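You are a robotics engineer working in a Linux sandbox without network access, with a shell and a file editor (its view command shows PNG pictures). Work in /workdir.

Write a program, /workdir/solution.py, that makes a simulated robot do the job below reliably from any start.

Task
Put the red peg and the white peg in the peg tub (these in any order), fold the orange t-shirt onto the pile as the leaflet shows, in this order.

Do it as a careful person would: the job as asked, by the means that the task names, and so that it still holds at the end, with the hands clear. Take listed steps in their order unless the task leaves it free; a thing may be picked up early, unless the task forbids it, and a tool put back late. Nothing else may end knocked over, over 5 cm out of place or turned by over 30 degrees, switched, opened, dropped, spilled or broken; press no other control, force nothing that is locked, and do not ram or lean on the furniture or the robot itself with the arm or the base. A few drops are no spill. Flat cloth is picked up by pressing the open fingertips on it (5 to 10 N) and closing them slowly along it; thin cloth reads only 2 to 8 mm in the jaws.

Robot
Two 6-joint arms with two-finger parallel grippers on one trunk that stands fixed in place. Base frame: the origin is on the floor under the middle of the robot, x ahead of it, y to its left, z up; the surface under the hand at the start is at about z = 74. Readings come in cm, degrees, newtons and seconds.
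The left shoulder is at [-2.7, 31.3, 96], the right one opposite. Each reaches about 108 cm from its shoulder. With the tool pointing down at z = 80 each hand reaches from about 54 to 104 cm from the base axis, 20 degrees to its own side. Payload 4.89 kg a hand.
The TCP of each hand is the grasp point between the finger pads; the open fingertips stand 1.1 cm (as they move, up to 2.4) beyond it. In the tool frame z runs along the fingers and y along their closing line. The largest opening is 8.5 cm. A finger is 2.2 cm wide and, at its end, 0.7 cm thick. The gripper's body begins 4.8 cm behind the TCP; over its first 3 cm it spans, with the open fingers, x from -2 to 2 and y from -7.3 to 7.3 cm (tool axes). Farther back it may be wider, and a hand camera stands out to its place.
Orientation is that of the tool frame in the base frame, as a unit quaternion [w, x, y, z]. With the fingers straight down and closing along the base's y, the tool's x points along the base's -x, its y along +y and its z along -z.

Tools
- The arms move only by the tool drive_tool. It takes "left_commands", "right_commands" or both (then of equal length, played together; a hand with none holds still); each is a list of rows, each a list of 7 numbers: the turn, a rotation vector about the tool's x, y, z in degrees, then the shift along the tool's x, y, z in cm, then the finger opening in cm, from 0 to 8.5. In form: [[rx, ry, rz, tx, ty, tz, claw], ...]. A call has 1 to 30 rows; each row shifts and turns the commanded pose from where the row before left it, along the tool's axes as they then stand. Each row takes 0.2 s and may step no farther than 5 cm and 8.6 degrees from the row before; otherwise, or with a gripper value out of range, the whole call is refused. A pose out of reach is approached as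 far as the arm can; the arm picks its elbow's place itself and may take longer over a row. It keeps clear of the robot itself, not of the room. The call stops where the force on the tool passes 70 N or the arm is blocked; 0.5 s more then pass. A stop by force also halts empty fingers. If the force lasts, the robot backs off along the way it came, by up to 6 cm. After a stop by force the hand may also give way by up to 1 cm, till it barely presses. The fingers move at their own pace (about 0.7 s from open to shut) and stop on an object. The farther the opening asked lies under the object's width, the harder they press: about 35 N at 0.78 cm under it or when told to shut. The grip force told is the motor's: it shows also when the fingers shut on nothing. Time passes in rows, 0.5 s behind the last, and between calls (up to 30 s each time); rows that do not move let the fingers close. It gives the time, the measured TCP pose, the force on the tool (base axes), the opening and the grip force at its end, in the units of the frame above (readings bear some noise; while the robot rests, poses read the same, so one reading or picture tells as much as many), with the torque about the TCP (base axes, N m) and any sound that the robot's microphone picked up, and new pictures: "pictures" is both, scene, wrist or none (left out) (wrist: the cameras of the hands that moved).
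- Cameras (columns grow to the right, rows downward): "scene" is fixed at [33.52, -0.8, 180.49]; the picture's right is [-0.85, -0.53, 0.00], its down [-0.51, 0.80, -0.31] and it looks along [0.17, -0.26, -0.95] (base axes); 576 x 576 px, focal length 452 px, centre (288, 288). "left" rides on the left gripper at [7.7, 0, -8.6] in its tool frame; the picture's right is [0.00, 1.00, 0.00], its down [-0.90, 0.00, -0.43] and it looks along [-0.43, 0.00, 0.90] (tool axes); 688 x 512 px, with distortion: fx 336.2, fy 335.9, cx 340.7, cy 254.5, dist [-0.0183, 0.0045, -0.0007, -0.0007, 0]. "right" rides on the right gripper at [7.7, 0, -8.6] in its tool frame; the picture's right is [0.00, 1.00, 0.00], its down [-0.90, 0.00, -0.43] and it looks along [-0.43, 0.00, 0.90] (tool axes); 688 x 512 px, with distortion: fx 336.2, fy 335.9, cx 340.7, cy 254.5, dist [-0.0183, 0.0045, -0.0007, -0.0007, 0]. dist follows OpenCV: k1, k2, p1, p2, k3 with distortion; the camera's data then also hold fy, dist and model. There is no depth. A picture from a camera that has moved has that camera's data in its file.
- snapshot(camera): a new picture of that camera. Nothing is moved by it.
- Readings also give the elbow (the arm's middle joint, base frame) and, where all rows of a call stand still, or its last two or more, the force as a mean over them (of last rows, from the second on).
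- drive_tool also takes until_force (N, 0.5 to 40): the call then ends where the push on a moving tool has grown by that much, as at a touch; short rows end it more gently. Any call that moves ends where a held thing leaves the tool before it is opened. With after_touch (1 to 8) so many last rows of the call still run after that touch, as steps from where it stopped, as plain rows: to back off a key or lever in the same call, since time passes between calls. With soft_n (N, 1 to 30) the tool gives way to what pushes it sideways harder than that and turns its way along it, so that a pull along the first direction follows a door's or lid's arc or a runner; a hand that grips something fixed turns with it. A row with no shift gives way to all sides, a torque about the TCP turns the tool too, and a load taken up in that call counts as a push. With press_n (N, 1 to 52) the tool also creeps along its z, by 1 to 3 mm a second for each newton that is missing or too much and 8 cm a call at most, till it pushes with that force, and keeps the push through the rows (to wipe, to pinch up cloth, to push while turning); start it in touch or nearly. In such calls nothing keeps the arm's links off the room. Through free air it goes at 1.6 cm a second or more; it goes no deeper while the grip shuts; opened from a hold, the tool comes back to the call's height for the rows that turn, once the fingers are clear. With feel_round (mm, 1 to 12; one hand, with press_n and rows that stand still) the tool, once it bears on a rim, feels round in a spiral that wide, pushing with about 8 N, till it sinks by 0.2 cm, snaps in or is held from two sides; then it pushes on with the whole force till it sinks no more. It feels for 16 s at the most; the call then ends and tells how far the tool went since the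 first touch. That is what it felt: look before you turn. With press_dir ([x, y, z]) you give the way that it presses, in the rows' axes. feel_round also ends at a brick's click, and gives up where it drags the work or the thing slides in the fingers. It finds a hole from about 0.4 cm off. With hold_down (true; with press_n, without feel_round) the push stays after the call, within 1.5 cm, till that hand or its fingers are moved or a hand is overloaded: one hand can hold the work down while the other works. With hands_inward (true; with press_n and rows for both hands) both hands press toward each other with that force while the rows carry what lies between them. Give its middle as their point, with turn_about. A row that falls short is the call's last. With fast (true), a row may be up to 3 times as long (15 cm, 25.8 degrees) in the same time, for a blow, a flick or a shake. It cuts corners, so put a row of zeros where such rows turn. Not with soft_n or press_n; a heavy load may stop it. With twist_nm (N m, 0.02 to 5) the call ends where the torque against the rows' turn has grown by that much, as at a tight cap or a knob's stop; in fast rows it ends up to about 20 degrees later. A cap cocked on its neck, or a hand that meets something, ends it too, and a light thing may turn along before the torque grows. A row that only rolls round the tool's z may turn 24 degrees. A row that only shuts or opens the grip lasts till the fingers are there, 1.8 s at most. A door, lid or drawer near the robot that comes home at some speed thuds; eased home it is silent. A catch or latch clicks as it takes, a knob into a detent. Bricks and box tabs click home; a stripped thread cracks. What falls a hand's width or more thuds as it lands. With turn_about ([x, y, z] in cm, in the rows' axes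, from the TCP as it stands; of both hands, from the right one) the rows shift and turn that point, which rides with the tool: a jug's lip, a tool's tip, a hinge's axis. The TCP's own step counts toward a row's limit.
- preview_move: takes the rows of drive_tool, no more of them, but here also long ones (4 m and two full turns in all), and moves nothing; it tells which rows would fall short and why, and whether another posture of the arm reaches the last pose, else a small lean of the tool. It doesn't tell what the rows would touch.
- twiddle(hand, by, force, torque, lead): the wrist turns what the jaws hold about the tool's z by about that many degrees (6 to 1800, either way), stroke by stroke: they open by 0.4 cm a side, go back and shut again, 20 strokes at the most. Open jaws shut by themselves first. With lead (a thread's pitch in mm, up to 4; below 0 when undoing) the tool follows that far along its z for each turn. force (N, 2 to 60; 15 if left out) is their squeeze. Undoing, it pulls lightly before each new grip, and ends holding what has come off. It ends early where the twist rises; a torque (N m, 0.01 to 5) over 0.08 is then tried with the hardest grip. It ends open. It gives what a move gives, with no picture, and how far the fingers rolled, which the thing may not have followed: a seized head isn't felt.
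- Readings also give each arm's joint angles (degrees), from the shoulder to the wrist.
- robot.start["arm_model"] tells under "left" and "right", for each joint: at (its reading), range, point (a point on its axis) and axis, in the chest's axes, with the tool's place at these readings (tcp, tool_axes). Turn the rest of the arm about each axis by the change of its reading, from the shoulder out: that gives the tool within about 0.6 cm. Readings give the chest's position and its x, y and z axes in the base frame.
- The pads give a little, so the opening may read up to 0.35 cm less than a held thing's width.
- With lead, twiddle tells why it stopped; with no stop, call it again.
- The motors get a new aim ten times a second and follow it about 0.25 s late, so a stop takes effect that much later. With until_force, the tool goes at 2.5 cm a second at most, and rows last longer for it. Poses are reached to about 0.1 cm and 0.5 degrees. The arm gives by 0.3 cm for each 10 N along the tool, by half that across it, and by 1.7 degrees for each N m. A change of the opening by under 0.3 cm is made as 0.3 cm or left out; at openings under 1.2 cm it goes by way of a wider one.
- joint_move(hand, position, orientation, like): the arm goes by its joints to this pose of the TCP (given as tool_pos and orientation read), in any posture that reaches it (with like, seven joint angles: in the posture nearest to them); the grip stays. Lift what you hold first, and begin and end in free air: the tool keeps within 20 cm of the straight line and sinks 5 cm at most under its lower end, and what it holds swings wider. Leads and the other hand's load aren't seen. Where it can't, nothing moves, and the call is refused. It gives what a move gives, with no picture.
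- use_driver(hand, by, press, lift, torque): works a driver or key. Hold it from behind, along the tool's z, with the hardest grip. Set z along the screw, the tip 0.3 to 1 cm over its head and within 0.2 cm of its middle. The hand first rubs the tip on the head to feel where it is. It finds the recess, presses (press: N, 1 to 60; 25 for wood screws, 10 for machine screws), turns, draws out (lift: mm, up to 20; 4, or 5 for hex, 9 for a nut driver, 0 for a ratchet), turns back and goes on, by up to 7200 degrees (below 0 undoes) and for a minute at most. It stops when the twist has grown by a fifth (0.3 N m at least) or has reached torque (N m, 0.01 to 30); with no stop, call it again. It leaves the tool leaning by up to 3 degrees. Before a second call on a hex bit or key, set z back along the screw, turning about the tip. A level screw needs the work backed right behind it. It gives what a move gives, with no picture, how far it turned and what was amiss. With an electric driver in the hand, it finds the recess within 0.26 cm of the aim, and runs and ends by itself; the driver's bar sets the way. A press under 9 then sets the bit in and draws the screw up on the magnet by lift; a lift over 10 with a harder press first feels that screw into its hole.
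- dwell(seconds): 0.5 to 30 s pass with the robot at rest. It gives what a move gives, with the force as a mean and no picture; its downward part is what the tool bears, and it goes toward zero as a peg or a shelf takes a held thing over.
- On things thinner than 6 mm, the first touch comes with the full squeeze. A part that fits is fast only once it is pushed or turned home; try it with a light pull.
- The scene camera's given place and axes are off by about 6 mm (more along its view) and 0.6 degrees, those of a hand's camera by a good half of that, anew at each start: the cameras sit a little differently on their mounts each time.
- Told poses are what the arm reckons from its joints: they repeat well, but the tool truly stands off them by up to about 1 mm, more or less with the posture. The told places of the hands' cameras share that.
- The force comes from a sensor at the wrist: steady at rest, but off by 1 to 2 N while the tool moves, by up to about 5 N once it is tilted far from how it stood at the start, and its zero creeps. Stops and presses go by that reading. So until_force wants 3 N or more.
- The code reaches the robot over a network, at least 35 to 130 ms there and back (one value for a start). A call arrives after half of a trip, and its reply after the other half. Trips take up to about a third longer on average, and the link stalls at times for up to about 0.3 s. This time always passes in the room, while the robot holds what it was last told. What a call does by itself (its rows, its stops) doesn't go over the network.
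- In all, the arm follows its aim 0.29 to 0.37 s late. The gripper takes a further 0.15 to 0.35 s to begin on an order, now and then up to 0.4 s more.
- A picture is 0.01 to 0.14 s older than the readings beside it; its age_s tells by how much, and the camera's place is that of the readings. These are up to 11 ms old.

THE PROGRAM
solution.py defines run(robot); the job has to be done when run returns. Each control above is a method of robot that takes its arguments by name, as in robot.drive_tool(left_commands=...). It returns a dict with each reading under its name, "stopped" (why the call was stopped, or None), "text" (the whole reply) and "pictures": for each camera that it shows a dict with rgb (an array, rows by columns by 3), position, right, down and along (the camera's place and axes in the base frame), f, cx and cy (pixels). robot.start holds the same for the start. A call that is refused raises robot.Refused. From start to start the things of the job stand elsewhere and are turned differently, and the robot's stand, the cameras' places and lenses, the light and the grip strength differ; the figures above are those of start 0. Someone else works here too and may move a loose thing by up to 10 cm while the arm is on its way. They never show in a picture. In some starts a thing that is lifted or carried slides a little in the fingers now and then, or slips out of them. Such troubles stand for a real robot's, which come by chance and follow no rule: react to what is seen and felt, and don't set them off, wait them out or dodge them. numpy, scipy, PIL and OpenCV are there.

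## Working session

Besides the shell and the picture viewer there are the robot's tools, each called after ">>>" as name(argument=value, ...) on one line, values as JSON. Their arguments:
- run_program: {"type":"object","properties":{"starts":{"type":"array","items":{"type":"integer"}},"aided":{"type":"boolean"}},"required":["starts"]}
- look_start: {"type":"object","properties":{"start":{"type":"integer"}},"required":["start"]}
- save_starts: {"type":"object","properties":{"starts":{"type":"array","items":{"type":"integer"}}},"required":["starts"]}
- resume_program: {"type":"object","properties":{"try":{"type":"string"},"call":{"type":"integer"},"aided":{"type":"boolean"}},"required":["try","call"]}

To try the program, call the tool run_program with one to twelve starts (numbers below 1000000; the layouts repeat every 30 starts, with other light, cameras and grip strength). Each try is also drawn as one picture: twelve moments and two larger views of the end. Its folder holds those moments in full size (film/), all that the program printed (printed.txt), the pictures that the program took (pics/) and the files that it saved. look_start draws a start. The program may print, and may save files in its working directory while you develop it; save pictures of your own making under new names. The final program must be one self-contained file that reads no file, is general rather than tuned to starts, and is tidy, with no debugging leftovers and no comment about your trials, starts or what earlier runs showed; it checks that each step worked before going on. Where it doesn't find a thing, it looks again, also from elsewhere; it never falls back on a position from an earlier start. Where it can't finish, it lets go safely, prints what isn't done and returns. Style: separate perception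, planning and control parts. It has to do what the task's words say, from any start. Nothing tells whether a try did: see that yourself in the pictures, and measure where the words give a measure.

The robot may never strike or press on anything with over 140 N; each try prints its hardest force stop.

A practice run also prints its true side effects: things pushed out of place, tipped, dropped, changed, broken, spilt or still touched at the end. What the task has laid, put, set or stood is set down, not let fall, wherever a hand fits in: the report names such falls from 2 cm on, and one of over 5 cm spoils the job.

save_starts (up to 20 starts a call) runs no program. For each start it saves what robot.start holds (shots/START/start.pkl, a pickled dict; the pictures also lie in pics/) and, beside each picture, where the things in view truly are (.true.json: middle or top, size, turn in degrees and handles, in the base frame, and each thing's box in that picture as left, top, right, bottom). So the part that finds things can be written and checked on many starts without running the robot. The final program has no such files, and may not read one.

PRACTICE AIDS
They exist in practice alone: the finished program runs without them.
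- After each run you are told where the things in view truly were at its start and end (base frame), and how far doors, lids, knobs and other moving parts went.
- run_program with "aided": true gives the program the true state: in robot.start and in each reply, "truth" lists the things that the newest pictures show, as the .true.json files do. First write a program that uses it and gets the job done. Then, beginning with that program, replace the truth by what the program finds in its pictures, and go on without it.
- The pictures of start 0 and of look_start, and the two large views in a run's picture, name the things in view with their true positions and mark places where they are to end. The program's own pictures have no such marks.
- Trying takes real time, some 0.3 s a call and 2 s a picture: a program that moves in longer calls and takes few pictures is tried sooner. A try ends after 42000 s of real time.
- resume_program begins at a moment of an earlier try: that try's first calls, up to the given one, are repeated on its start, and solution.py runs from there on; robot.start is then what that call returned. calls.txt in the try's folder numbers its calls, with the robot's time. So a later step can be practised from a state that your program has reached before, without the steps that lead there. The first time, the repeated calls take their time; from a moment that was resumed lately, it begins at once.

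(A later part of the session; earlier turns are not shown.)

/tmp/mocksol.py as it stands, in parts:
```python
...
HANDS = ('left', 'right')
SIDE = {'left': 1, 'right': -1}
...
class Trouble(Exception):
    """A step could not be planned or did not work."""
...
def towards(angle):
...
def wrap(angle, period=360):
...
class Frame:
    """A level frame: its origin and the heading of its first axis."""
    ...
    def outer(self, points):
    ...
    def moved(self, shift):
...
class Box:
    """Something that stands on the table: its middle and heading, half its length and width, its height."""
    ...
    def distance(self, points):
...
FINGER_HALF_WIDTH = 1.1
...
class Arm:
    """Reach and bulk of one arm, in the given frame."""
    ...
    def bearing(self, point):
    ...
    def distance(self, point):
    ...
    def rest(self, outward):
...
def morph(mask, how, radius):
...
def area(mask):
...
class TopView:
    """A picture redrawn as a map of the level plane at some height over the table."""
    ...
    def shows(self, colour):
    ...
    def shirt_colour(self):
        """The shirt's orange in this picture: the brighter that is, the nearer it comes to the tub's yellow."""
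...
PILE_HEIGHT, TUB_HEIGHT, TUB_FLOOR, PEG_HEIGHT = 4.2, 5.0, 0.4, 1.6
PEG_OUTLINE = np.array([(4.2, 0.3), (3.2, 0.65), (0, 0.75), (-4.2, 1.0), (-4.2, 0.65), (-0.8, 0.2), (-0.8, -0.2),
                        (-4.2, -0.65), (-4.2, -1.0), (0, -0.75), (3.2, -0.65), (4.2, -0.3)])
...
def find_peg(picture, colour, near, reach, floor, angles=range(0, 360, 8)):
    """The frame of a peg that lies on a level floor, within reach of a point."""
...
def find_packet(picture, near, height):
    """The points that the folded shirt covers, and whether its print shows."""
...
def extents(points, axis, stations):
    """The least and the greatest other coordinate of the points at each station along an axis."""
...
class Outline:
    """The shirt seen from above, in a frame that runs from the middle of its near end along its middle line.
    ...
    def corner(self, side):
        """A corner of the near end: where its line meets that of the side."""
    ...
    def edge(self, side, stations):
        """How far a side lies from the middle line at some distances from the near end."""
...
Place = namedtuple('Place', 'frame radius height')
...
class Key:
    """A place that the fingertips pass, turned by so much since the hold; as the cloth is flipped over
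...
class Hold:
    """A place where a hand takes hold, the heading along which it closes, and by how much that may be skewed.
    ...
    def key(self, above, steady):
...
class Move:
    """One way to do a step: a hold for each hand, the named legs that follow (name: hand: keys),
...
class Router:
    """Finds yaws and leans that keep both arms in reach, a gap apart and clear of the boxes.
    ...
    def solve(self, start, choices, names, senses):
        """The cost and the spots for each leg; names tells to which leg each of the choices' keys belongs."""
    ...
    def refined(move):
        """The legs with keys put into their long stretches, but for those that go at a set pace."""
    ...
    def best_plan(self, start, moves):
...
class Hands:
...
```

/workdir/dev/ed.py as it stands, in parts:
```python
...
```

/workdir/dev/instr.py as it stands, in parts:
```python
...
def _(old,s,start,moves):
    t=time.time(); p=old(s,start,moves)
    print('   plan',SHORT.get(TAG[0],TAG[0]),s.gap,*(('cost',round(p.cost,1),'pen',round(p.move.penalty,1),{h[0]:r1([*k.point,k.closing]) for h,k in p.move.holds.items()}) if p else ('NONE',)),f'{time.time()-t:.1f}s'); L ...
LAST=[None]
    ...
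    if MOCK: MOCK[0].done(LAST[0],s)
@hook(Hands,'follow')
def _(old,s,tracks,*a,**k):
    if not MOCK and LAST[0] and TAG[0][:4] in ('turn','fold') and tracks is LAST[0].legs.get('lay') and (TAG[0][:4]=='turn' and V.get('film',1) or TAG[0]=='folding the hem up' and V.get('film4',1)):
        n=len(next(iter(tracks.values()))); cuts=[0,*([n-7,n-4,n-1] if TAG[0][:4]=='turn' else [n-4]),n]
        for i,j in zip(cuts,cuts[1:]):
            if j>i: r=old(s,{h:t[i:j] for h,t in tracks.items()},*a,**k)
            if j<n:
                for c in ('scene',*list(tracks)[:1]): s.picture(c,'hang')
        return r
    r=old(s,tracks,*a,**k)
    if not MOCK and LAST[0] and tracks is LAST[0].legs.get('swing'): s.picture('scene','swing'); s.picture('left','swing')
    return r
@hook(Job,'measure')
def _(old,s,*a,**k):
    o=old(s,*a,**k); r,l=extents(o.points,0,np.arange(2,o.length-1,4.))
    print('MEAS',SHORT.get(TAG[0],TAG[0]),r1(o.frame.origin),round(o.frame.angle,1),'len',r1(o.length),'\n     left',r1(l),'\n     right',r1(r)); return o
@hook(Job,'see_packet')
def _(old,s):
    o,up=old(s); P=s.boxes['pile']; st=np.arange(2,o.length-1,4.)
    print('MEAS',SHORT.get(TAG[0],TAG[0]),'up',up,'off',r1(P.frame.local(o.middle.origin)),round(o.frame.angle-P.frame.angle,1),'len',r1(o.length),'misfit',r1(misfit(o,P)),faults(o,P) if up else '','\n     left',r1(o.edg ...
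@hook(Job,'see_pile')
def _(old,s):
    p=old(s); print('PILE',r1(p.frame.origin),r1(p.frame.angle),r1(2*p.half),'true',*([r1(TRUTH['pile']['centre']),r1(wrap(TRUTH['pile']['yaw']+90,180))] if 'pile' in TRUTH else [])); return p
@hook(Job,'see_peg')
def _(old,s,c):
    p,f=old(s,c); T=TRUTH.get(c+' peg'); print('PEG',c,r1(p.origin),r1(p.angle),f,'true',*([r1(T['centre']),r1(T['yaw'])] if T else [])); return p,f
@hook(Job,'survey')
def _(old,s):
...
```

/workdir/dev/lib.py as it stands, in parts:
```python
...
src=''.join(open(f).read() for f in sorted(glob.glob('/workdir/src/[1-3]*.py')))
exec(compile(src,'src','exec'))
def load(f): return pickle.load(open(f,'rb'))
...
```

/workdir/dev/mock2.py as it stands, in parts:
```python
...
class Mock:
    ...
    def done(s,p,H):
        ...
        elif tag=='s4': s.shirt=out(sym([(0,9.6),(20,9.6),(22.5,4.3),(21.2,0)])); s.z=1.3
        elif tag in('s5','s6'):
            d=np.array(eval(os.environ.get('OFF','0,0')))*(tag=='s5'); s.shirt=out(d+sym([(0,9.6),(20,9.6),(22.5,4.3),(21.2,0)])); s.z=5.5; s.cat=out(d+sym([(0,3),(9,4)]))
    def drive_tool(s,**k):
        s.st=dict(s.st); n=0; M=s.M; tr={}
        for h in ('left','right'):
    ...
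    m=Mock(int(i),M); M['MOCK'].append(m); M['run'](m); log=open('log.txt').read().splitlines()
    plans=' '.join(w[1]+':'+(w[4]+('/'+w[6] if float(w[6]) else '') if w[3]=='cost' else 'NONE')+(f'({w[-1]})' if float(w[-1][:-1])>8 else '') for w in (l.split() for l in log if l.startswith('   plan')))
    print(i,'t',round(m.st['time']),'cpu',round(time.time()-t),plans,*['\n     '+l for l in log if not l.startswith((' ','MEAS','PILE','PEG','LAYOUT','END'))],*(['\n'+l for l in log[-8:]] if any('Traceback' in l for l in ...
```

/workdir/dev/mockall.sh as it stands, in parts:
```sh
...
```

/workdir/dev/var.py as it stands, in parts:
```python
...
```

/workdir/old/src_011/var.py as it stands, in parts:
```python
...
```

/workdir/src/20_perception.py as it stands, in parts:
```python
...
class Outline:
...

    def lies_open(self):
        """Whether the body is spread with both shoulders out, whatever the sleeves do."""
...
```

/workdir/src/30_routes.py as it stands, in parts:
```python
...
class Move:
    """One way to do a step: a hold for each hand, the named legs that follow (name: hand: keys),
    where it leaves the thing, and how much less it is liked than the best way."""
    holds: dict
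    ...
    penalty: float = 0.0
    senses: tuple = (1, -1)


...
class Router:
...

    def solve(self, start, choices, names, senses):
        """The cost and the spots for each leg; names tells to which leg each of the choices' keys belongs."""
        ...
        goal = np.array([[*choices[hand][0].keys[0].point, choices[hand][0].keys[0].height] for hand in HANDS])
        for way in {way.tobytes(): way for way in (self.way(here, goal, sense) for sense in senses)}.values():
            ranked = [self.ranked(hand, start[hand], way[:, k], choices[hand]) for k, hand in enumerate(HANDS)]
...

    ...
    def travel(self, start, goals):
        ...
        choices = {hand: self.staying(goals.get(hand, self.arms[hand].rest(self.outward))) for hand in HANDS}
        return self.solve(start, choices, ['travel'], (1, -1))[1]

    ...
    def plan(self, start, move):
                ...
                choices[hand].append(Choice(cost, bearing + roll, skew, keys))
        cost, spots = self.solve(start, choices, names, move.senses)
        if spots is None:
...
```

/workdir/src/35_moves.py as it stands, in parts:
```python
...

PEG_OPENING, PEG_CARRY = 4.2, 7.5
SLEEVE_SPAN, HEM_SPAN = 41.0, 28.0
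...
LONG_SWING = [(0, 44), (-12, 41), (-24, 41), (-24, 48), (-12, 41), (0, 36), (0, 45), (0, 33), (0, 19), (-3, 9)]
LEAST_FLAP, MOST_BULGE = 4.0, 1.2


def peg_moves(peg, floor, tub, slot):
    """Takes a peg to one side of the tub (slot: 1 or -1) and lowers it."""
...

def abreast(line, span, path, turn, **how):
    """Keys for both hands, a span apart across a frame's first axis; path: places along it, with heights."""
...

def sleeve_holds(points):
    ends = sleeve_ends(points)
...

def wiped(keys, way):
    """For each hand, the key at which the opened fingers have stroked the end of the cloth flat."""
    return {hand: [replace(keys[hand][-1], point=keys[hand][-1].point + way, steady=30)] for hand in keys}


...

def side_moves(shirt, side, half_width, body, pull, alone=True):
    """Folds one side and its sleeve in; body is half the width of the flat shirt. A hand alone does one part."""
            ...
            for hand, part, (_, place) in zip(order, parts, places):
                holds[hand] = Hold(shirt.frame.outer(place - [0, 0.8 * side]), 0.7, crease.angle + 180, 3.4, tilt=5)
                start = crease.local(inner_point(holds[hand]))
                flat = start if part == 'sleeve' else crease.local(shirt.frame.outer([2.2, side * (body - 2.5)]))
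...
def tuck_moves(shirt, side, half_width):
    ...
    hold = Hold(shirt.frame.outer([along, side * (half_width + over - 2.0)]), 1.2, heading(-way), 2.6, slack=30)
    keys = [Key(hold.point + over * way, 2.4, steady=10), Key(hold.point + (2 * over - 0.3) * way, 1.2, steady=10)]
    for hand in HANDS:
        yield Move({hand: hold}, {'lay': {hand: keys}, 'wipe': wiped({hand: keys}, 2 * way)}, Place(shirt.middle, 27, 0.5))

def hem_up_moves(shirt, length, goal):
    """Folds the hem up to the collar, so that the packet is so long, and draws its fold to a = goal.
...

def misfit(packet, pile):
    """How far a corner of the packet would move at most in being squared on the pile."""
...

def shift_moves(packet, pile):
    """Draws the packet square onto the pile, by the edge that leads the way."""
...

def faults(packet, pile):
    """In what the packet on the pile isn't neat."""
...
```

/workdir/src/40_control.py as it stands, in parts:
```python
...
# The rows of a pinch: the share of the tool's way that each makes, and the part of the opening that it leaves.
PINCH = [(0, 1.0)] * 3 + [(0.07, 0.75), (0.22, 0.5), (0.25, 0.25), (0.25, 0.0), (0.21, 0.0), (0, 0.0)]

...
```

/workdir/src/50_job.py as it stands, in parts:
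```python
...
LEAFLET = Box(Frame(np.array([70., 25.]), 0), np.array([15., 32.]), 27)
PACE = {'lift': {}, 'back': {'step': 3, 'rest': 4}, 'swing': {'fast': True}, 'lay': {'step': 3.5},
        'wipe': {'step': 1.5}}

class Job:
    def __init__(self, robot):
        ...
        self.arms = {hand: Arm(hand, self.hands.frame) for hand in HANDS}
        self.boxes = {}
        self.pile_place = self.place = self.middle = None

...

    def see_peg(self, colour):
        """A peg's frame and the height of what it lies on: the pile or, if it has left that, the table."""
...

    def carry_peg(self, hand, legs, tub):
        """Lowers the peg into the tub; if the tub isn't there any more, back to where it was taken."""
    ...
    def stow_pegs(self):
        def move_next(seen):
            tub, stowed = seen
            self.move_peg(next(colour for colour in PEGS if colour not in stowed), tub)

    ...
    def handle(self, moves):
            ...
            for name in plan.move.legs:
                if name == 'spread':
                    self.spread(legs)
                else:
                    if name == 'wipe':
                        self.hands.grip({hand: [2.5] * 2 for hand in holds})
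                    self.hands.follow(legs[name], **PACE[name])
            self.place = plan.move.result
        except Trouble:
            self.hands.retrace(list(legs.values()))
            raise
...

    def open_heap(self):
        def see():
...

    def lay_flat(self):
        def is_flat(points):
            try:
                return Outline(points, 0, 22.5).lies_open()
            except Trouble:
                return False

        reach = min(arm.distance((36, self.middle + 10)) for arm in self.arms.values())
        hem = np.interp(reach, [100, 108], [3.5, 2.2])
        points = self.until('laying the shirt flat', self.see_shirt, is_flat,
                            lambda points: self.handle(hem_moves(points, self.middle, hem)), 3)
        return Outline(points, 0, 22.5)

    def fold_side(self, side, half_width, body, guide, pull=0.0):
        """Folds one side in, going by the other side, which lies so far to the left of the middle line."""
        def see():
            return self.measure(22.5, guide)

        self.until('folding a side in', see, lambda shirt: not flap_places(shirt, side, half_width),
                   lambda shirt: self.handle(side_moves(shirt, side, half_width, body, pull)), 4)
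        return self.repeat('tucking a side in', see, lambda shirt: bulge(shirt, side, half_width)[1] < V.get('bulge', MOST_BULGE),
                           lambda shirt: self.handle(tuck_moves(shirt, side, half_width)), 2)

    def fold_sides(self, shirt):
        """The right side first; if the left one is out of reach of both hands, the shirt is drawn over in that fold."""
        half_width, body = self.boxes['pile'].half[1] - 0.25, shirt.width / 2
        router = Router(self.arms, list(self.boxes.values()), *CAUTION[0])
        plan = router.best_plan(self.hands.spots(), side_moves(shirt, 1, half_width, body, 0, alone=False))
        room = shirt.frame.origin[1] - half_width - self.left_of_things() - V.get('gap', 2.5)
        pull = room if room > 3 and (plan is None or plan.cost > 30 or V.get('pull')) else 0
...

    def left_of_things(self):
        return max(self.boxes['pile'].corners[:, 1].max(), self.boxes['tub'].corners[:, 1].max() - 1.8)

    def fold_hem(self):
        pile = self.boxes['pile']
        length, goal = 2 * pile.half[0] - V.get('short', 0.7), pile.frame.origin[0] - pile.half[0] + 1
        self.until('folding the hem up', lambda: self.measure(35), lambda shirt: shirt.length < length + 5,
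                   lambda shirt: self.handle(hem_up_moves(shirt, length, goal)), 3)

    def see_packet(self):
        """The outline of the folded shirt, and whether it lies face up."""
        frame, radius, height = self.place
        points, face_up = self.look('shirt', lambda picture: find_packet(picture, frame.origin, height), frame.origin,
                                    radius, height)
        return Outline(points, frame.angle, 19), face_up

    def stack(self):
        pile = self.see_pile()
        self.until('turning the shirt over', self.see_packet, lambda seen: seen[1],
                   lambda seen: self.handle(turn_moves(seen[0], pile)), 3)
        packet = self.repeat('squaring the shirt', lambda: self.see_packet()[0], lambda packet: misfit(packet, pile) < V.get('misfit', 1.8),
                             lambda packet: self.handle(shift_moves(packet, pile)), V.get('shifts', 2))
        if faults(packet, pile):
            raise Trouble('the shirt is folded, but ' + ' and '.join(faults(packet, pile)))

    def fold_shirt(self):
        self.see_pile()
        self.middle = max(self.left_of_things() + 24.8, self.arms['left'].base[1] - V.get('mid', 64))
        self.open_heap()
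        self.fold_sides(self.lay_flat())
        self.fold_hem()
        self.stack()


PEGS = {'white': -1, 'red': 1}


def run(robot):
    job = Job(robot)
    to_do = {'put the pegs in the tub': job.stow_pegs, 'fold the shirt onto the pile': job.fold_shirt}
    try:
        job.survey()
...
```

View /tmp/s.png

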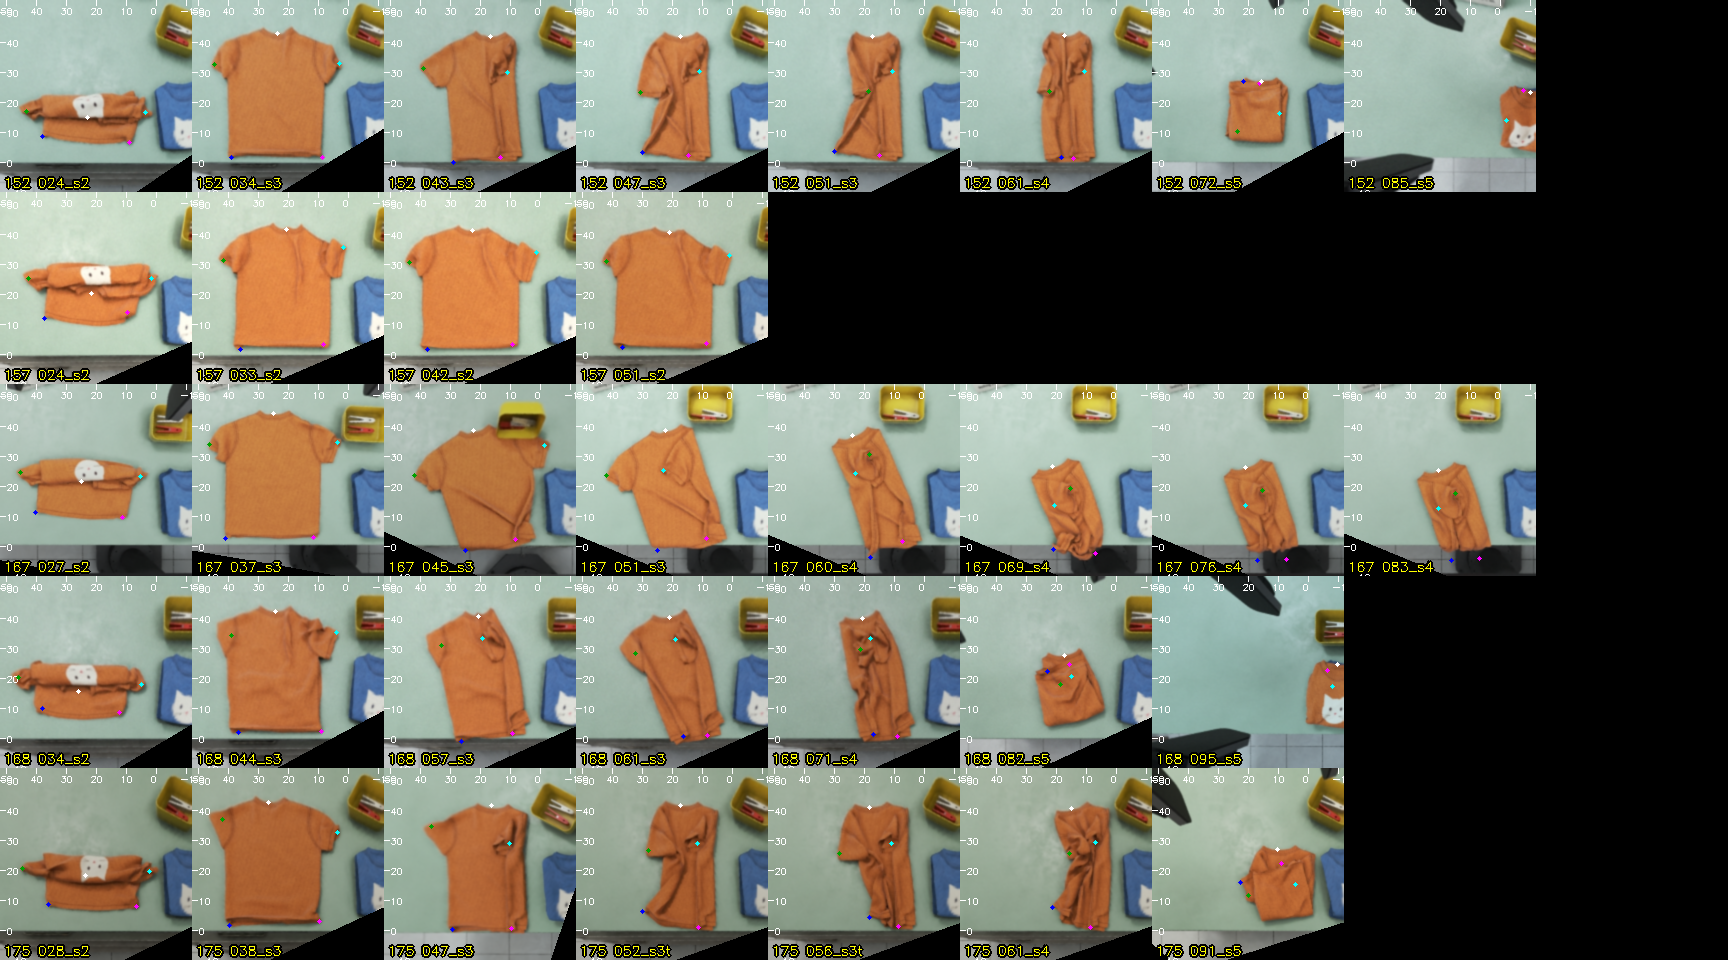

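```bash
cd /workdir; cat > /tmp/e.py <<'E'
from ed import *
# ---------------- perception
between(P,'    def lies_open(self):',None,'''    def far_end(self, station):
        """How far the shirt reaches from the near end, within a finger's width of a station across it."""
        return float(np.nanmax(extents(self.points, 1, station + np.linspace(-1, 1, 5))[1]))

    def lies_open(self, slack):
        """Whether the body is spread with both shoulders out and its sides straight, whatever the sleeves do."""
        shoulders = extents(self.points, 1, np.array([-0.3, -0.2, 0.2, 0.3]) * self.width)[1]
        sides = extents(self.points, 0, np.arange(2, 0.6 * self.width))
        return bool(self.length > 1.3 * self.width - slack and shoulders.min() > 1.22 * self.width - 2 * slack
                    and np.abs(np.abs(sides) - self.width / 2).max() < 1.3 + slack)


def collar_shift(pictures, collar):
    """How far the collar end of the shirt lies from a frame on its tips, by pictures taken while the hem is held up.
    None if they don't show it."""
    views = [TopView(dict(picture, on_hand=False), collar.outer([-4, 0]), 20, 0.6) for picture in pictures]
    shown = [view.shows(view.shirt_colour()) for view in views]
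    local = collar.local(views[0].grid)
    mask = morph(np.any(shown, 0), cv2.MORPH_OPEN, 0.4) & (np.abs(local + [3, 0]) < [9, 17]).all(-1)
    if area(mask) < 80:
        return None
    points = local[mask]
    right, left = extents(points, 0, points[:, 0].max() - np.arange(5, 8.1, 0.5))
    middle = np.nanmedian(left + right) / 2
    tips = [points[side * (points[:, 1] - middle) > 2, 0].max(initial=-np.inf) for side in (1, -1)]
    shift = np.array([np.mean(tips), middle])
    return shift @ collar.axes if abs(tips[0] - tips[1]) < 3.5 and np.abs(shift).max() < 5 else None
''')
# ---------------- moves
between(M,'def peg_moves','def abreast','''def finger_room(hold, points):
    """How near some points come to the open fingertips of a hold."""
    local = np.abs(Frame(hold.point, hold.closing).local(points))
    return float(np.max(np.abs(local - [hold.opening / 2 + 0.45, 0]) - [0.45, FINGER_HALF_WIDTH], axis=1).min())


def peg_moves(peg, floor, others, tub, slot):
    """Takes a peg, with the fingers clear of the other pegs, to one side of the tub (slot: 1 or -1) and lowers it."""
    outline = np.linspace(PEG_OUTLINE, np.roll(PEG_OUTLINE, 1, 0), 8).reshape(-1, 2)
    place = tub.frame.outer([0, 1.5 * slot])
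    for station, opening in product((0, 1, -1, 2), (4.2, 3.2)):
        hold = Hold(peg.outer([station, 0]), floor + 0.25, peg.angle + 90, opening, slack=0, hover=7)
        room = min([0.7] + [finger_room(hold, other.outer(outline)) for other in others])
        for hand, skew, tilt in product(HANDS, (0, 25, -25), (0, 14)):
            turn = wrap(tub.frame.angle + skew - peg.angle, 180)
            goal = place + station * towards(peg.angle + turn)
            keys = [Key(point, height, by, wish=(tilt, 0), mode='level', steady=steady) for point, height, by, steady in
                    ((hold.point, PEG_CARRY, 0, 25), (goal, PEG_CARRY, turn, 25), (goal, 1.2, turn, 30))]
            yield Move({hand: hold}, {'carry': {hand: keys[:2]}, 'lower': {hand: keys[2:]}},
                       Place(Frame(place, 0), 5, TUB_FLOOR),
                       (abs(skew) + tilt) / 4 + 4 * abs(station) + 5 * (4.2 - opening) + 50 * (0.7 - room))


''')
sub(M,'PEG_OPENING, PEG_CARRY = 4.2, 7.5','PEG_CARRY = 7.5')
sub(M,'LEAST_FLAP, MOST_BULGE = 4.0, 1.2','''LEAST_FLAP, MOST_BULGE = 4.0, 1.7
# Half the distance between the hands that carry the folded shirt, and how far inside its open end they hold it.
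CARRY_SIDE, CARRY_INSET = 6.7, 4.0
# The folded shirt: a frame in its middle that heads for its open end, how far the left and the right side
# of that end lie from the fold, the height of what it lies on, and whether its print is up.
Packet = namedtuple('Packet', 'frame ends floor face_up')''')
sub(M,'''def sleeve_holds(points):''','''def clear_of(things, hold):
    """The hold, moved inward till its outer finger keeps off the things."""
    way = towards(hold.closing)
    for back in np.arange(0, 4, 0.25):
        if all(thing.distance(hold.point + (hold.opening / 2 + 0.7 - back) * way) > 2 for thing in things):
            break
    return replace(hold, point=hold.point - back * way)


def sleeve_holds(points):''')
sub(M,'def side_moves(shirt, side, half_width, body, pull, alone=True):','def side_moves(shirt, side, half_width, body, things, pull, alone=True):')
sub(M,'''                holds[hand] = Hold(shirt.frame.outer(place - [0, 0.8 * side]), 0.7, crease.angle + 180, 3.4, tilt=5)
''','''                hold = Hold(shirt.frame.outer(place - [0, 0.8 * side]), 0.7, crease.angle + 180, 3.4, tilt=5)
                holds[hand] = clear_of(things, hold)
''')
sub(M,'''    keys = [Key(hold.point + over * way, 2.4, steady=10), Key(hold.point + (2 * over - 0.3) * way, 1.2, steady=10)]
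''','''    travel = (over - 1.0) / 0.55 + 1.0
    keys = [Key(hold.point + travel / 2 * way, 2.4, steady=10), Key(hold.point + travel * way, 1.4, steady=10)]
''')
between(M,'def hem_up_moves','def misfit','''def hem_up_moves(shirt, goal):
    """Folds the hem up to the collar and draws the fold to a = goal."""
    length = shirt.length / 2 + 0.6
    crease = Frame(shirt.frame.outer([shirt.length - length, 0]), shirt.frame.angle)
    wanted, way = max(0.0, crease.origin[0] - goal), towards(crease.angle)
    holds = {}
    for hand in HANDS:
        place = shirt.frame.outer(shirt.corner(SIDE[hand]) + [0.8, -2.0 * SIDE[hand]])
        over_edge = place[0] < 2.4
        holds[hand] = Hold(np.maximum(place, [0.3, -np.inf]), 1.0, crease.angle + 180, 3.4, slack=30,
                           tilt=5 if over_edge else 9, scoop=over_edge)
    starts = {hand: crease.local(inner_point(hold)) for hand, hold in holds.items()}
    for pull in (wanted, 0.7 * wanted, 0):
        keys = {hand: flap_keys(crease, start, start * [-1, 1] + [V.get('hemend', -0.1), 0], 9 + 0.35 * pull, 2.0, pull)
                for hand, start in starts.items()}
        yield Move(holds, {'raise': {hand: keys[hand][:-2] for hand in HANDS},
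                           'lay': {hand: keys[hand][-2:] for hand in HANDS}, 'wipe': wiped(keys, 3.5 * way, 0.5)},
                   Place(crease.moved((length / 2 - pull) * way), 18, 1.2), 2 * (wanted - pull),
                   mark=crease.moved((length - pull) * way))


def carry_moves(packet, goal):
    """Lifts the folded shirt by its open end, turns it as it hangs and lays it as the goal lies:
    onward, or else back over its fold, which turns it over."""
    length, flip = max(packet.ends), packet.face_up != goal.face_up
    hang = min(packet.ends) - V.get('inset', CARRY_INSET)
    start, end = (Frame(place.frame.outer([-length / 2, 0]), place.frame.angle) for place in (packet, goal))
    tilt = V.get('tilt', 12) if packet.floor == 0 else 6
    top = max(packet.floor, goal.floor, 1.0) + hang + 3
    twist = wrap(end.angle - start.angle + 180 * flip)
    for sides, twist in product(((1, -1), (-1, 1)), (twist, twist - 360 * np.sign(twist))[:1 + (abs(twist) > 120)]):
        holds, keys = {}, {}
        for hand, side in zip(HANDS, sides):
            opening = packet.ends[side < 0] + 1.2 - hang
            holds[hand] = Hold(start.outer([hang + opening / 2, side * CARRY_SIDE]),
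                               packet.floor + 0.6 + (opening / 2 + 0.7) * np.sin(np.radians(tilt)), start.angle,
                               opening, slack=0, tilt=tilt, scoop=V.get('scoop', 1))
            keys[hand] = [Key(start.outer([along, side * CARRY_SIDE]), height, wish=-lean * towards(start.angle), steady=8)
                          for along, height, lean in ((hang, packet.floor + 3, tilt),
                                                      (0.6 * hang, packet.floor + 0.8 * hang, 0), (0.45 * hang, top, 0))]
            over, count = (start.outer([0.45 * hang, 0]), end.origin), int(abs(twist) / 20) + 1
            for part in np.arange(1, count + 1) / count:
                middle = Frame(over[0] + part * (over[1] - over[0]), start.angle + part * twist)
                keys[hand].append(Key(middle.outer([0, side * CARRY_SIDE]), top, part * twist, steady=4))
            for along, height, lean, mode in ((0.3, hang + 0.3, 0, 'free'), (3.7, hang - 1.7, 0, 'free'),
                                              (0.55 * hang, 0.62 * hang, 8, 'free'),
                                              (0.85 * hang, 0.3 * hang + 0.7, 15, 'free'), (hang, 1.7, 20, 'level')):
                keys[hand].append(Key(end.outer([along, (-side if flip else side) * CARRY_SIDE]), goal.floor + height,
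                                      twist, wish=-lean * towards(end.angle), mode=mode, steady=8))
        yield Move(holds, {'lift': {hand: keys[hand][:3] for hand in HANDS},
                           'lay': {hand: keys[hand][3:] for hand in HANDS}, 'wipe': wiped(keys, 4 * towards(end.angle))},
                   Place(goal.frame, 18, goal.floor + 1.3))


def halfway_places(packet, arms, things, face_up):
    """Places on the table for the folded shirt, turned about a quarter to either side, the easiest to reach first."""
    half = np.array([max(packet.ends) / 2, 10])
    rim = np.array([(x, y) for x in (-1, 0, 1, 1.45) for y in (-1, 0, 1)]) * half
    found = []
    for sense, twist in product((1, -1), (75, 90, 105)):
        angle = arms['left'].ahead + sense * twist + 180 * (face_up != packet.face_up)
        options = []
        for middle in product(np.arange(12., 31, 2), np.arange(10., 41, 2)):
            frame = Frame(np.array(middle), angle)
            points = frame.outer(rim)
            if points[:, 0].min() > 2 and all(thing.distance(points).min() > 3 for thing in things):
                reach = np.array([arm.distance(point) for arm in arms.values() for point in points[[0, 2, 6, 8]]])
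                effort = np.sum(np.maximum(0, reach - 80) ** 2) + np.sum(np.maximum(0, 52 - reach) ** 2)
                options.append((effort + 0.05 * np.sum((frame.origin - packet.frame.origin) ** 2), frame))
        found += sorted(options, key=lambda option: option[0])[:1]
    return [Packet(frame, packet.ends, 0.0, face_up) for _, frame in sorted(found, key=lambda option: option[0])]


''')
between(M,'def shift_moves','def faults','')
sub(M,'''def wiped(keys, way):
    """For each hand, the key at which the opened fingers have stroked the end of the cloth flat."""
    return {hand: [replace(keys[hand][-1], point=keys[hand][-1].point + way, steady=30)] for hand in keys}
''','''def wiped(keys, way, lower=0.0):
    """For each hand, the key at which the opened fingers have stroked the end of the cloth flat."""
    ends = {hand: keys[hand][-1] for hand in keys}
    return {hand: [replace(end, point=end.point + way, height=end.height - lower, steady=30)] for hand, end in ends.items()}
''')
sub(R,'''    where it leaves the thing, and how much less it is liked than the best way."""''','''    where it leaves the thing, how much less it is liked than the best way, and the mark that it aims at."""''')
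sub(R,'''    senses: tuple = (1, -1)
''','''    mark: Frame = None
''')
sub(R,'def solve(self, start, choices, names, senses):','def solve(self, start, choices, names):')
sub(R,'for sense in senses)}','for sense in (1, -1))}')
sub(R,"['travel'], (1, -1))[1]","['travel'])[1]")
sub(R,'self.solve(start, choices, names, move.senses)','self.solve(start, choices, names)')
sub(C,'PINCH = [(0, 1.0)] * 3','PINCH = [(0, 1.0)] * 5')
# ---------------- job
sub(J,"""'lay': {'step': 3.5},
        'wipe': {'step': 1.5}}""","""'raise': {'step': 3.5},
        'lay': {'step': 3.5}, 'wipe': {'step': 1.5}}""")
between(J,'    def see_peg(self','    def carry_peg','''    def see_pegs(self, colours):
        """The frames of those pegs that are found, each with the height of what it lies on: the pile or the table."""
        pile, tub = self.boxes['pile'], self.boxes['tub']
        round_pile = [pile.frame.outer(place) for place in ((16, 0), (0, 14), (0, -14), (16, 16), (16, -16))]
        for centre, radius in [(pile.frame.origin, 13), *((place, 15) for place in round_pile), (pile.frame.origin, 18)]:
            picture, pegs = self.view(centre, radius, PILE_HEIGHT), {}
            for colour, floor in product(colours, (0.0, PILE_HEIGHT)) if picture else ():
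                peg = find_peg(picture, colour, centre, radius, floor)
                if peg and (pile.distance(peg.origin) == 0) == (floor > 0) and tub.distance(peg.origin) > 0:
                    pegs[colour] = peg, floor
            if pegs:
                return pegs
        raise Trouble(f'the {colours[0]} peg was not found')

    def move_peg(self, colours, tub):
        """Moves the peg that has been tried least."""
        pegs = self.see_pegs(colours)
        colour = min(pegs, key=self.tried.count)
        self.tried.append(colour)
        peg, floor = pegs.pop(colour)
        plan = self.approach(peg_moves(peg, floor, [other for other, _ in pegs.values()], tub, PEGS[colour]))
        ((hand, hold),), legs = plan.move.holds.items(), plan.legs
        opening = hold.opening
        try:
            self.hands.follow(legs['down'], until_force=5)
            there = find_peg(self.hands.picture(hand), colour, peg.origin, 1.5, floor, peg.angle + np.array([-8, 0, 8]))
            if there is None or self.hands.spots()[hand][2] > floor + 1.0:
                raise Trouble('the peg is not between the fingers')
            self.hands.grip({hand: [0.8] * 3})
            if not 1.1 < self.hands.width(hand) < 2.3:
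                raise Trouble('the fingers did not get the peg')
            self.carry_peg(hand, legs, tub)
            opening = self.hands.width(hand) + 0.9
        finally:
            self.hands.let_go([hand], opening, 9)

''')
sub(J,'self.move_peg(next(colour for colour in PEGS if colour not in stowed), tub)','self.move_peg([colour for colour in PEGS if colour not in stowed], tub)')
sub(J,'''        self.boxes = {}
''','''        self.boxes, self.tried = {}, []
''')
sub(J,'''                if name == 'spread':
                    self.spread(legs)
                else:
                    if name == 'wipe':
                        self.hands.grip({hand: [2.5] * 2 for hand in holds})
                    self.hands.follow(legs[name], **PACE[name])
''','''                if name == 'spread':
                    self.spread(legs)
                    continue
                if name == 'wipe':
                    self.hands.grip({hand: [2.5] * 2 for hand in holds})
                self.hands.follow(legs[name], **PACE[name])
                if name == 'raise':
                    self.aim(legs, plan.move.mark)
''')
sub(J,'''    def open_heap(self):''','''    def aim(self, legs, collar):
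        """Shifts the rest of the hem's way by as much as the collar lies off its mark."""
        shift = collar_shift([self.hands.picture(hand) for hand in HANDS], collar)
        for name in ('lay', 'wipe') if shift is not None else ():
            legs[name] = {hand: legs[name][hand] + [*shift, 0, 0, 0, 0] for hand in HANDS}

    def open_heap(self):''')
between(J,'    def lay_flat(self):','    def fold_side(self','''    def lay_flat(self):
        """Swings the shirt out till it lies smooth, or at last with no more than a pleat."""
        def is_flat(points, slack=0.0):
            try:
                return Outline(points, 0, 22.5).lies_open(slack)
            except Trouble:
                return False

        reach = min(arm.distance((36, self.middle + 10)) for arm in self.arms.values())
        hem = np.interp(reach, [100, 108], [3.5, 2.2])
        points = self.repeat('laying the shirt flat', self.see_shirt, is_flat,
                             lambda points: self.handle(hem_moves(points, self.middle, hem)), 3)
        if not is_flat(points, 1.0):
            raise Trouble('the shirt does not lie flat')
        return Outline(points, 0, 22.5)

''')
sub(J,'self.handle(side_moves(shirt, side, half_width, body, pull)), 4)','self.handle(side_moves(shirt, side, half_width, body, self.things(), pull)), 4)')
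sub(J,"lambda shirt: self.handle(tuck_moves(shirt, side, half_width)), 2)","lambda shirt: self.handle(tuck_moves(shirt, side, half_width)), V.get('tucks', 1))")
sub(J,"half[1] - 0.25, shirt.width / 2","half[1] - 0.5, shirt.width / 2")
sub(J,"side_moves(shirt, 1, half_width, body, 0, alone=False))","side_moves(shirt, 1, half_width, body, [], 0, alone=False))")
sub(J,"V.get('gap', 2.5)","V.get('gap', 2.0)")
sub(J,'''    def left_of_things(self):''','''    def things(self):
        return [self.boxes['pile'], self.boxes['tub']]

    def left_of_things(self):''')
between(J,'    def fold_hem(self):','    def fold_shirt','''    def fold_hem(self):
        length = 2 * self.boxes['pile'].half[0]
        self.until('folding the hem up', lambda: self.measure(35), lambda shirt: shirt.length < length + 5,
                   lambda shirt: self.handle(hem_up_moves(shirt, V.get('foldat', 3.5))), 3)

    def see_packet(self):
        """The folded shirt and its outline."""
        frame, radius, height = self.place
        points, face_up = self.look('shirt', lambda picture: find_packet(picture, frame.origin, height), frame.origin,
                                    radius, height)
        shirt, pile = Outline(points, frame.angle, 19), self.boxes['pile']
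        floor = pile.height if pile.distance(shirt.middle.origin) == 0 else 0.0
        return Packet(shirt.middle, [shirt.far_end(side * CARRY_SIDE) for side in (1, -1)], floor, face_up), shirt

    def carry_on(self, packet):
        """Carries the folded shirt onto the pile or, where the hands can't turn it so far at once, half the way."""
        pile = self.boxes['pile']
        goal = Packet(pile.frame, packet.ends, pile.height, True)
        moves = list(carry_moves(packet, goal))
        if abs(wrap(goal.frame.angle - packet.frame.angle + 180 * (not packet.face_up))) > 150:
            router = Router(self.arms, list(self.boxes.values()), *CAUTION[0])
            moves = [replace(move, penalty=V.get('direct', 0)) for move in moves]
            for place in halfway_places(packet, self.arms, self.things(), V.get('early', True)):
                onward = router.best_plan(self.hands.spots(), carry_moves(place, goal))
                moves += [replace(move, penalty=onward.cost + 10) for move in carry_moves(packet, place) if onward]
        self.handle(moves)

    def stack(self):
        pile = self.see_pile()
        self.until('turning the shirt over', lambda: self.see_packet()[0], lambda packet: packet.face_up and packet.floor,
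                   self.carry_on, 5)
        _, shirt = self.repeat('squaring the shirt', self.see_packet,
                               lambda seen: misfit(seen[1], pile) < V.get('misfit', 2.2),
                               lambda seen: self.carry_on(seen[0]), V.get('shifts', 1))
        if faults(shirt, pile):
            raise Trouble('the shirt is folded, but ' + ' and '.join(faults(shirt, pile)))

''')
# ---------------- instr
between(I,"@hook(Hands,'follow')","@hook(Job,'measure')",'''@hook(Hands,'follow')
def _(old,s,tracks,*a,**k):
    if not MOCK and LAST[0] and TAG[0][:4] in ('turn','squa') and tracks is LAST[0].legs.get('lay') and V.get('film',1):
        n=len(next(iter(tracks.values()))); cuts=[0,n-3,n]
        for i,j in zip(cuts,cuts[1:]):
            for c in ('scene',*list(tracks)[:1]): s.picture(c,'hang')
            r=old(s,{h:t[i:j] for h,t in tracks.items()},*a,**k)
        return r
    r=old(s,tracks,*a,**k)
    if not MOCK and LAST[0] and tracks is LAST[0].legs.get('swing'): s.picture('scene','swing')
    return r
_cs=collar_shift
def collar_shift(pics,collar):
    r=None if MOCK else _cs(pics,collar); print('AIM',r1(collar.origin),r1(collar.angle),'shift',r is not None and r1(r)); return r
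''')
between(I,"@hook(Job,'see_packet')","@hook(Job,'see_pile')",'''@hook(Job,'see_packet')
def _(old,s):
    k,o=old(s); P=s.boxes['pile']; st=np.arange(2,o.length-1,4.); W=s.place.frame
    print('MEAS',SHORT.get(TAG[0],TAG[0]),'up',k.face_up,'floor',k.floor,'at',r1(o.middle.origin),r1(o.frame.angle),'off goal',r1(W.local(o.middle.origin)),r1(wrap(o.frame.angle-W.angle)),'len',r1(o.length),'ends',r1(k.ends),*(['misfit',r1(misfit(o,P)),faults(o,P)] if k.floor else []),'\\n     left',r1(o.edge(1,st)),'\\n     right',r1(-o.edge(-1,st))); return k,o
''')
between(I,"@hook(Job,'see_peg')","@hook(Job,'survey')",'''@hook(Job,'see_pegs')
def _(old,s,cs):
    r=old(s,cs)
    for c,(p,f) in r.items(): T=TRUTH.get(c+' peg'); print('PEG',c,r1(p.origin),r1(p.angle),f,'true',*([r1(T['centre']),r1(T['yaw'])] if T else []))
    return r
''')
sub(I,"for h,k in p.move.holds.items()}) if p else ('NONE',))","for h,k in p.move.holds.items()},'to',r1([*p.move.result.frame.origin,p.move.result.frame.angle])) if p else ('NONE',))")
K='/workdir/dev/mock2.py'
between(K,"        elif tag in('s5','s6'):","    def drive_tool",'''        elif tag in('s5','s6'):
            d=np.array(eval(os.environ.get('OFF','0,0')))*(tag=='s5'); s.shirt=out(d+sym([(0,9.6),(20,9.6),(22.5,4.3),(21.2,0)])); s.z=p.move.result.height
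            if s.z>4 or M['V'].get('early',True): s.cat=out(d+sym([(0,3),(9,4)]))
''')
sub(K,"(w[4]+('/'+w[6] if float(w[6]) else '') if w[3]=='cost' else 'NONE')","(w[4]+('/'+w[6] if float(w[6]) else '') if w[3]=='cost' else 'NONE')")
open('/workdir/dev/var.py','w').write('VAR={}\n')
E
dev/py /tmp/e.py && time bash dev/mockall.sh 13 29; grep -vE "^  t=|picture" /tmp/mock/13/log.txt | tail -32 | cut -c1-200
```

```text
13 t 188 cpu 53 peg:10.9/6.2 peg:5.6 s1:0.6 s2:18.1(9.3s) s2:8.0 s3:6.7 s3:7.8 s4:4.9 s5:NONE s5:NONE s5:NONE s5:NONE s5:NONE s5:NONE s5:NONE s5:NONE s5:NONE s5:NONE s5:NONE s5:NONE s5:NONE s5:NONE s5:NONE s5:NONE s5:NONE s5:NONE s5:NONE s5:NONE s5:NONE s5:NON
     AIM [25.3, 26.9] -0.0 shift False 
     turning the shirt over: it is out of reach 
     turning the shirt over: it is out of reach 
     turning the shirt over: it is out of reach 
     turning the shirt over: it is out of reach 
     turning the shirt over: it is out of reach 
     Not done: fold the shirt onto the pile (turning the shirt over did not work).
29 t 196 cpu 94 peg:0.1 peg:0.2 s1:8.3 s2:55.4/5(11.0s) s2:NONE s3:4.8(13.1s) s3:56.0(31.5s) s4:6.5 s5:NONE s5:NONE s5:NONE s5:NONE s5:NONE s5:NONE s5:NONE s5:NONE s5:NONE s5:NONE s5:NONE s5:NONE s5:NONE s5:NONE s5:NONE s5:NONE s5:NONE s5:NONE s5:NONE s5:NONE 
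     AIM [25.2, 11.8] -0.3 shift False 
     turning the shirt over: it is out of reach 
     turning the shirt over: it is out of reach 
     turning the shirt over: it is out of reach 
     turning the shirt over: it is out of reach 
     turning the shirt over: it is out of reach 
     Not done: fold the shirt onto the pile (turning the shirt over did not work).
   plan s5 2.5 NONE 0.6s
   plan s5 4.0 NONE 0.7s
turning the shirt over: it is out of reach
MEAS s5 up False floor 0.0 at [14.4, 26.9] 0.0 off goal [-0.0, -0.0] 0.0 len 22.4 ends [22.2, 22.2] 
     left [9.6, 9.6, 9.6, 9.6, 9.6] 
     right [-9.6, -9.6, -9.6, -9.6, -9.6]
   plan s5 2.5 NONE 0.2s
   plan s5 2.5 NONE 0.2s
   plan s5 2.5 NONE 0.1s
   plan s5 2.5 NONE 0.2s
   plan s5 2.5 NONE 0.2s
   plan s5 2.5 NONE 0.2s
   plan s5 2.5 NONE 0.9s
   plan s5 4.0 NONE 0.8s
turning the shirt over: it is out of reach
MEAS s5 up False floor 0.0 at [14.4, 26.9] 0.0 off goal [-0.0, -0.0] 0.0 len 22.4 ends [22.2, 22.2] 
     left [9.6, 9.6, 9.6, 9.6, 9.6] 
     right [-9.6, -9.6, -9.6, -9.6, -9.6]
   plan s5 2.5 NONE 0.2s
   plan s5 2.5 NONE 0.2s
   plan s5 2.5 NONE 0.2s
   plan s5 2.5 NONE 0.2s
   plan s5 2.5 NONE 0.2s
   plan s5 2.5 NONE 0.2s
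   plan s5 2.5 NONE 0.6s
   plan s5 4.0 NONE 0.6s
turning the shirt over: it is out of reach
MEAS s5 up False floor 0.0 at [14.4, 26.9] 0.0 off goal [-0.0, -0.0] 0.0 len 22.4 ends [22.2, 22.2] 
     left [9.6, 9.6, 9.6, 9.6, 9.6] 
     right [-9.6, -9.6, -9.6, -9.6, -9.6]
Not done: fold the shirt onto the pile (turning the shirt over did not work).
END
real	1m34.587s
user	2m12.113s
sys	0m7.278s
```

```bash
cd /workdir; cat > dev/carry.py <<'E'
from lib import *
import time
V={}
LL=pickle.load(open('/workdir/dev/layouts.pkl','rb'))
LEAFLET = Box(Frame(np.array([70., 25.]), 0), np.array([15., 32.]), 27)
def r1(x): return np.round(np.array(x,float),1).tolist()
def world(i):
    l=LL[i]; T=l['T']; F=Frame(l['u']*l['a0']+l['v']*l['b0'],l['th'])
    arms={h:Arm(h,F) for h in HANDS}
    pile=Box(Frame(F.local(T['pile']['centre'][:2]),wrap(T['pile']['yaw']+90-l['th'],180)),np.array([11.45,9.45]),4.2)
    tub=Box(Frame(F.local(T['peg tub']['centre'][:2]),T['peg tub']['yaw']-l['th']),np.array([7,5.5]),5) if 'peg tub' in T else Box(Frame(np.array([42,-4.]),-95),np.array([7,5.5]),5)
    return arms,pile,tub
def why(R,move):
    legs=R.refined(move)
    for hand,hold in move.holds.items():
        keys=[hold.key(hold.hover,.5),hold.key(0,30)]+[k for l in legs.values() for k in l[hand]]
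        for q in (90,-90):
            b=R.arms[hand].bearing(hold.point); y=b+wrap(hold.closing+q-b)
            print('        why',hand,r1(hold.point),round(y),'turn',round(keys[-1].turn),[len(R.options(hand,k,y+k.turn).spots) for k in keys])
E
cat > /tmp/a.py <<'E'
from carry import *
arms,pile,tub=world(13); R=Router(arms,[pile,tub,LEAFLET],2.5,40); start={h:a.rest(40) for h,a in arms.items()}
print([r1(a.base) for a in arms.values()],pile,tub)
pk_=Packet(Frame(np.array([14.4,26.9]),0),[22.2,22.2],0,False); goal=Packet(pile.frame,pk_.ends,4.2,True)
for pl in halfway_places(pk_,arms,[pile,tub],True)[:2]:
    print(pl)
    for a,b in ((pk_,pl),(pl,goal)):
        for m in carry_moves(a,b):
            p=R.plan(start,m); print(p and p.cost); why(R,m)
E
dev/py /tmp/a.py
```

```text
[[-49.5, 69.0, 22.0], [-50.3, -15.0, 22.0]] Box(frame=Frame(origin=array([ 13.98871348, -10.        ]), angle=np.float64(4.5)), half=array([11.45,  9.45]), height=4.2) Box(frame=Frame(origin=array([42., -4.]), angle=-95), half=array([7. , 5.5]), height=5)
Packet(frame=Frame(origin=array([14., 26.]), angle=np.float64(269.5)), ends=[22.2, 22.2], floor=0.0, face_up=True)Traceback (most recent call last):
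  File "/tmp/a.py", line 8, in <module>
    for m in carry_moves(a,b):
             ~~~~~~~~~~~^^^^^
  File "src", line 978, in carry_moves
NameError: name 'V' is not defined
```

```bash
cd /workdir; sed -i "s/^exec(compile(src,'src','exec'))/V={}\nexec(compile(src,'src','exec'))/" dev/lib.py; sed -i '/^V={}/d' dev/carry.py; dev/py /tmp/a.py
```

```text
[[-49.5, 69.0, 22.0], [-50.3, -15.0, 22.0]] Box(frame=Frame(origin=array([ 13.98871348, -10.        ]), angle=np.float64(4.5)), half=array([11.45,  9.45]), height=4.2) Box(frame=Frame(origin=array([42., -4.]), angle=-95), half=array([7. , 5.5]), height=5)
Packet(frame=Frame(origin=array([14., 26.]), angle=np.float64(269.5)), ends=[22.2, 22.2], floor=0.0, face_up=True)
25.544949033794374
        why left [24.1, 33.6] 90 turn 90 [18, 19, 74, 85, 88, 89, 92, 89, 58, 10, 0, 0, 0, 0, 0, 0, 0]
        why left [24.1, 33.6] -90 turn 90 [18, 18, 73, 85, 88, 89, 92, 94, 97, 97, 97, 97, 97, 94, 89, 20, 18]
        why right [24.1, 20.2] 90 turn 90 [17, 17, 70, 84, 85, 85, 81, 74, 67, 59, 51, 55, 56, 54, 42, 3, 0]
        why right [24.1, 20.2] -90 turn 90 [17, 18, 70, 84, 85, 85, 81, 74, 67, 59, 54, 58, 62, 70, 74, 23, 23]
None
        why left [24.1, 20.2] 90 turn 90 [11, 12, 59, 70, 75, 74, 72, 68, 27, 5, 0, 0, 0, 0, 0, 0, 0]
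        why left [24.1, 20.2] -90 turn 90 [11, 11, 58, 70, 75, 74, 72, 70, 72, 74, 75, 78, 75, 72, 69, 13, 11]
        why right [24.1, 33.6] 90 turn 90 [11, 10, 57, 70, 73, 73, 74, 74, 75, 75, 70, 70, 74, 76, 69, 8, 0]
        why right [24.1, 33.6] -90 turn 90 [11, 11, 57, 70, 73, 73, 74, 74, 75, 75, 75, 76, 82, 92, 97, 27, 27]
None
        why left [20.6, 16.2] 0 turn 95 [13, 13, 57, 69, 70, 65, 65, 64, 64, 63, 59, 54, 48, 50, 48, 43, 37, 0, 0]
        why left [20.6, 16.2] -180 turn 95 [13, 14, 50, 58, 53, 45, 61, 64, 64, 63, 59, 54, 48, 50, 48, 43, 37, 0, 0]
        why right [7.2, 16.4] 0 turn 95 [27, 26, 93, 97, 91, 82, 90, 94, 99, 99, 99, 99, 99, 99, 99, 99, 96, 27, 27]
        why right [7.2, 16.4] 180 turn 95 [5, 5, 61, 71, 74, 69, 32, 8, 0, 0, 0, 0, 0, 0, 0, 0, 0, 0, 0]
None
        why left [7.2, 16.4] 0 turn 95 [20, 19, 78, 89, 90, 87, 83, 79, 73, 66, 54, 38, 26, 27, 23, 19, 2, 0, 0]
        why left [7.2, 16.4] -180 turn 95 [20, 20, 70, 76, 74, 67, 79, 79, 73, 66, 54, 38, 26, 27, 23, 19, 2, 0, 0]
        why right [20.6, 16.2] -1 turn 95 [22, 21, 73, 74, 70, 61, 65, 70, 76, 81, 94, 99, 99, 99, 99, 99, 96, 27, 27]
        why right [20.6, 16.2] 179 turn 95 [0, 0, 30, 47, 52, 52, 13, 2, 0, 0, 0, 0, 0, 0, 0, 0, 0, 0, 0]
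Packet(frame=Frame(origin=array([14., 26.]), angle=np.float64(89.5)), ends=[22.2, 22.2], floor=0.0, face_up=True)
26.199444143648307
        why left [24.1, 33.6] 90 turn -90 [18, 19, 74, 85, 88, 89, 81, 75, 66, 59, 54, 56, 59, 70, 76, 22, 23]
        why left [24.1, 33.6] -90 turn -90 [18, 18, 73, 85, 88, 89, 81, 75, 66, 59, 51, 53, 53, 56, 47, 5, 0]
        why right [24.1, 20.2] 90 turn -90 [17, 17, 70, 84, 85, 85, 90, 94, 97, 97, 97, 99, 97, 94, 90, 20, 18]
        why right [24.1, 20.2] -90 turn -90 [17, 18, 70, 84, 85, 85, 90, 89, 61, 10, 0, 0, 0, 0, 0, 0, 0]
None
        why left [24.1, 20.2] 90 turn -90 [11, 12, 59, 70, 75, 74, 74, 74, 74, 74, 74, 76, 81, 90, 97, 27, 27]
        why left [24.1, 20.2] -90 turn -90 [11, 11, 58, 70, 75, 74, 74, 74, 74, 74, 69, 70, 73, 74, 71, 9, 3]
        why right [24.1, 33.6] 90 turn -90 [11, 10, 57, 70, 73, 73, 70, 70, 72, 74, 76, 79, 76, 73, 66, 14, 12]
        why right [24.1, 33.6] -90 turn -90 [11, 11, 57, 70, 73, 73, 70, 68, 29, 5, 0, 0, 0, 0, 0, 0, 0]
None
        why left [7.4, 35.8] -180 turn -85 [8, 8, 63, 72, 74, 69, 28, 3, 0, 0, 0, 0, 0, 0, 0, 0, 0]
        why left [7.4, 35.8] 0 turn -85 [27, 26, 93, 96, 90, 81, 78, 73, 66, 59, 48, 50, 48, 43, 37, 0, 0]
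        why right [20.8, 35.6] 180 turn -85 [14, 14, 52, 56, 52, 45, 72, 87, 98, 99, 99, 99, 99, 99, 96, 27, 27]
        why right [20.8, 35.6] 0 turn -85 [14, 13, 60, 68, 70, 67, 79, 90, 98, 99, 99, 99, 99, 99, 96, 27, 27]
None
        why left [20.8, 35.6] -180 turn -85 [0, 0, 37, 50, 54, 50, 10, 0, 0, 0, 0, 0, 0, 0, 0, 0, 0]
        why left [20.8, 35.6] 0 turn -85 [22, 21, 74, 75, 70, 59, 54, 48, 41, 32, 26, 27, 23, 19, 2, 0, 0]
        why right [7.4, 35.8] 180 turn -85 [20, 21, 72, 76, 75, 67, 90, 99, 99, 99, 99, 99, 99, 99, 96, 27, 27]
        why right [7.4, 35.8] 0 turn -85 [20, 20, 80, 90, 92, 88, 96, 99, 99, 99, 99, 99, 99, 99, 96, 27, 27]
```

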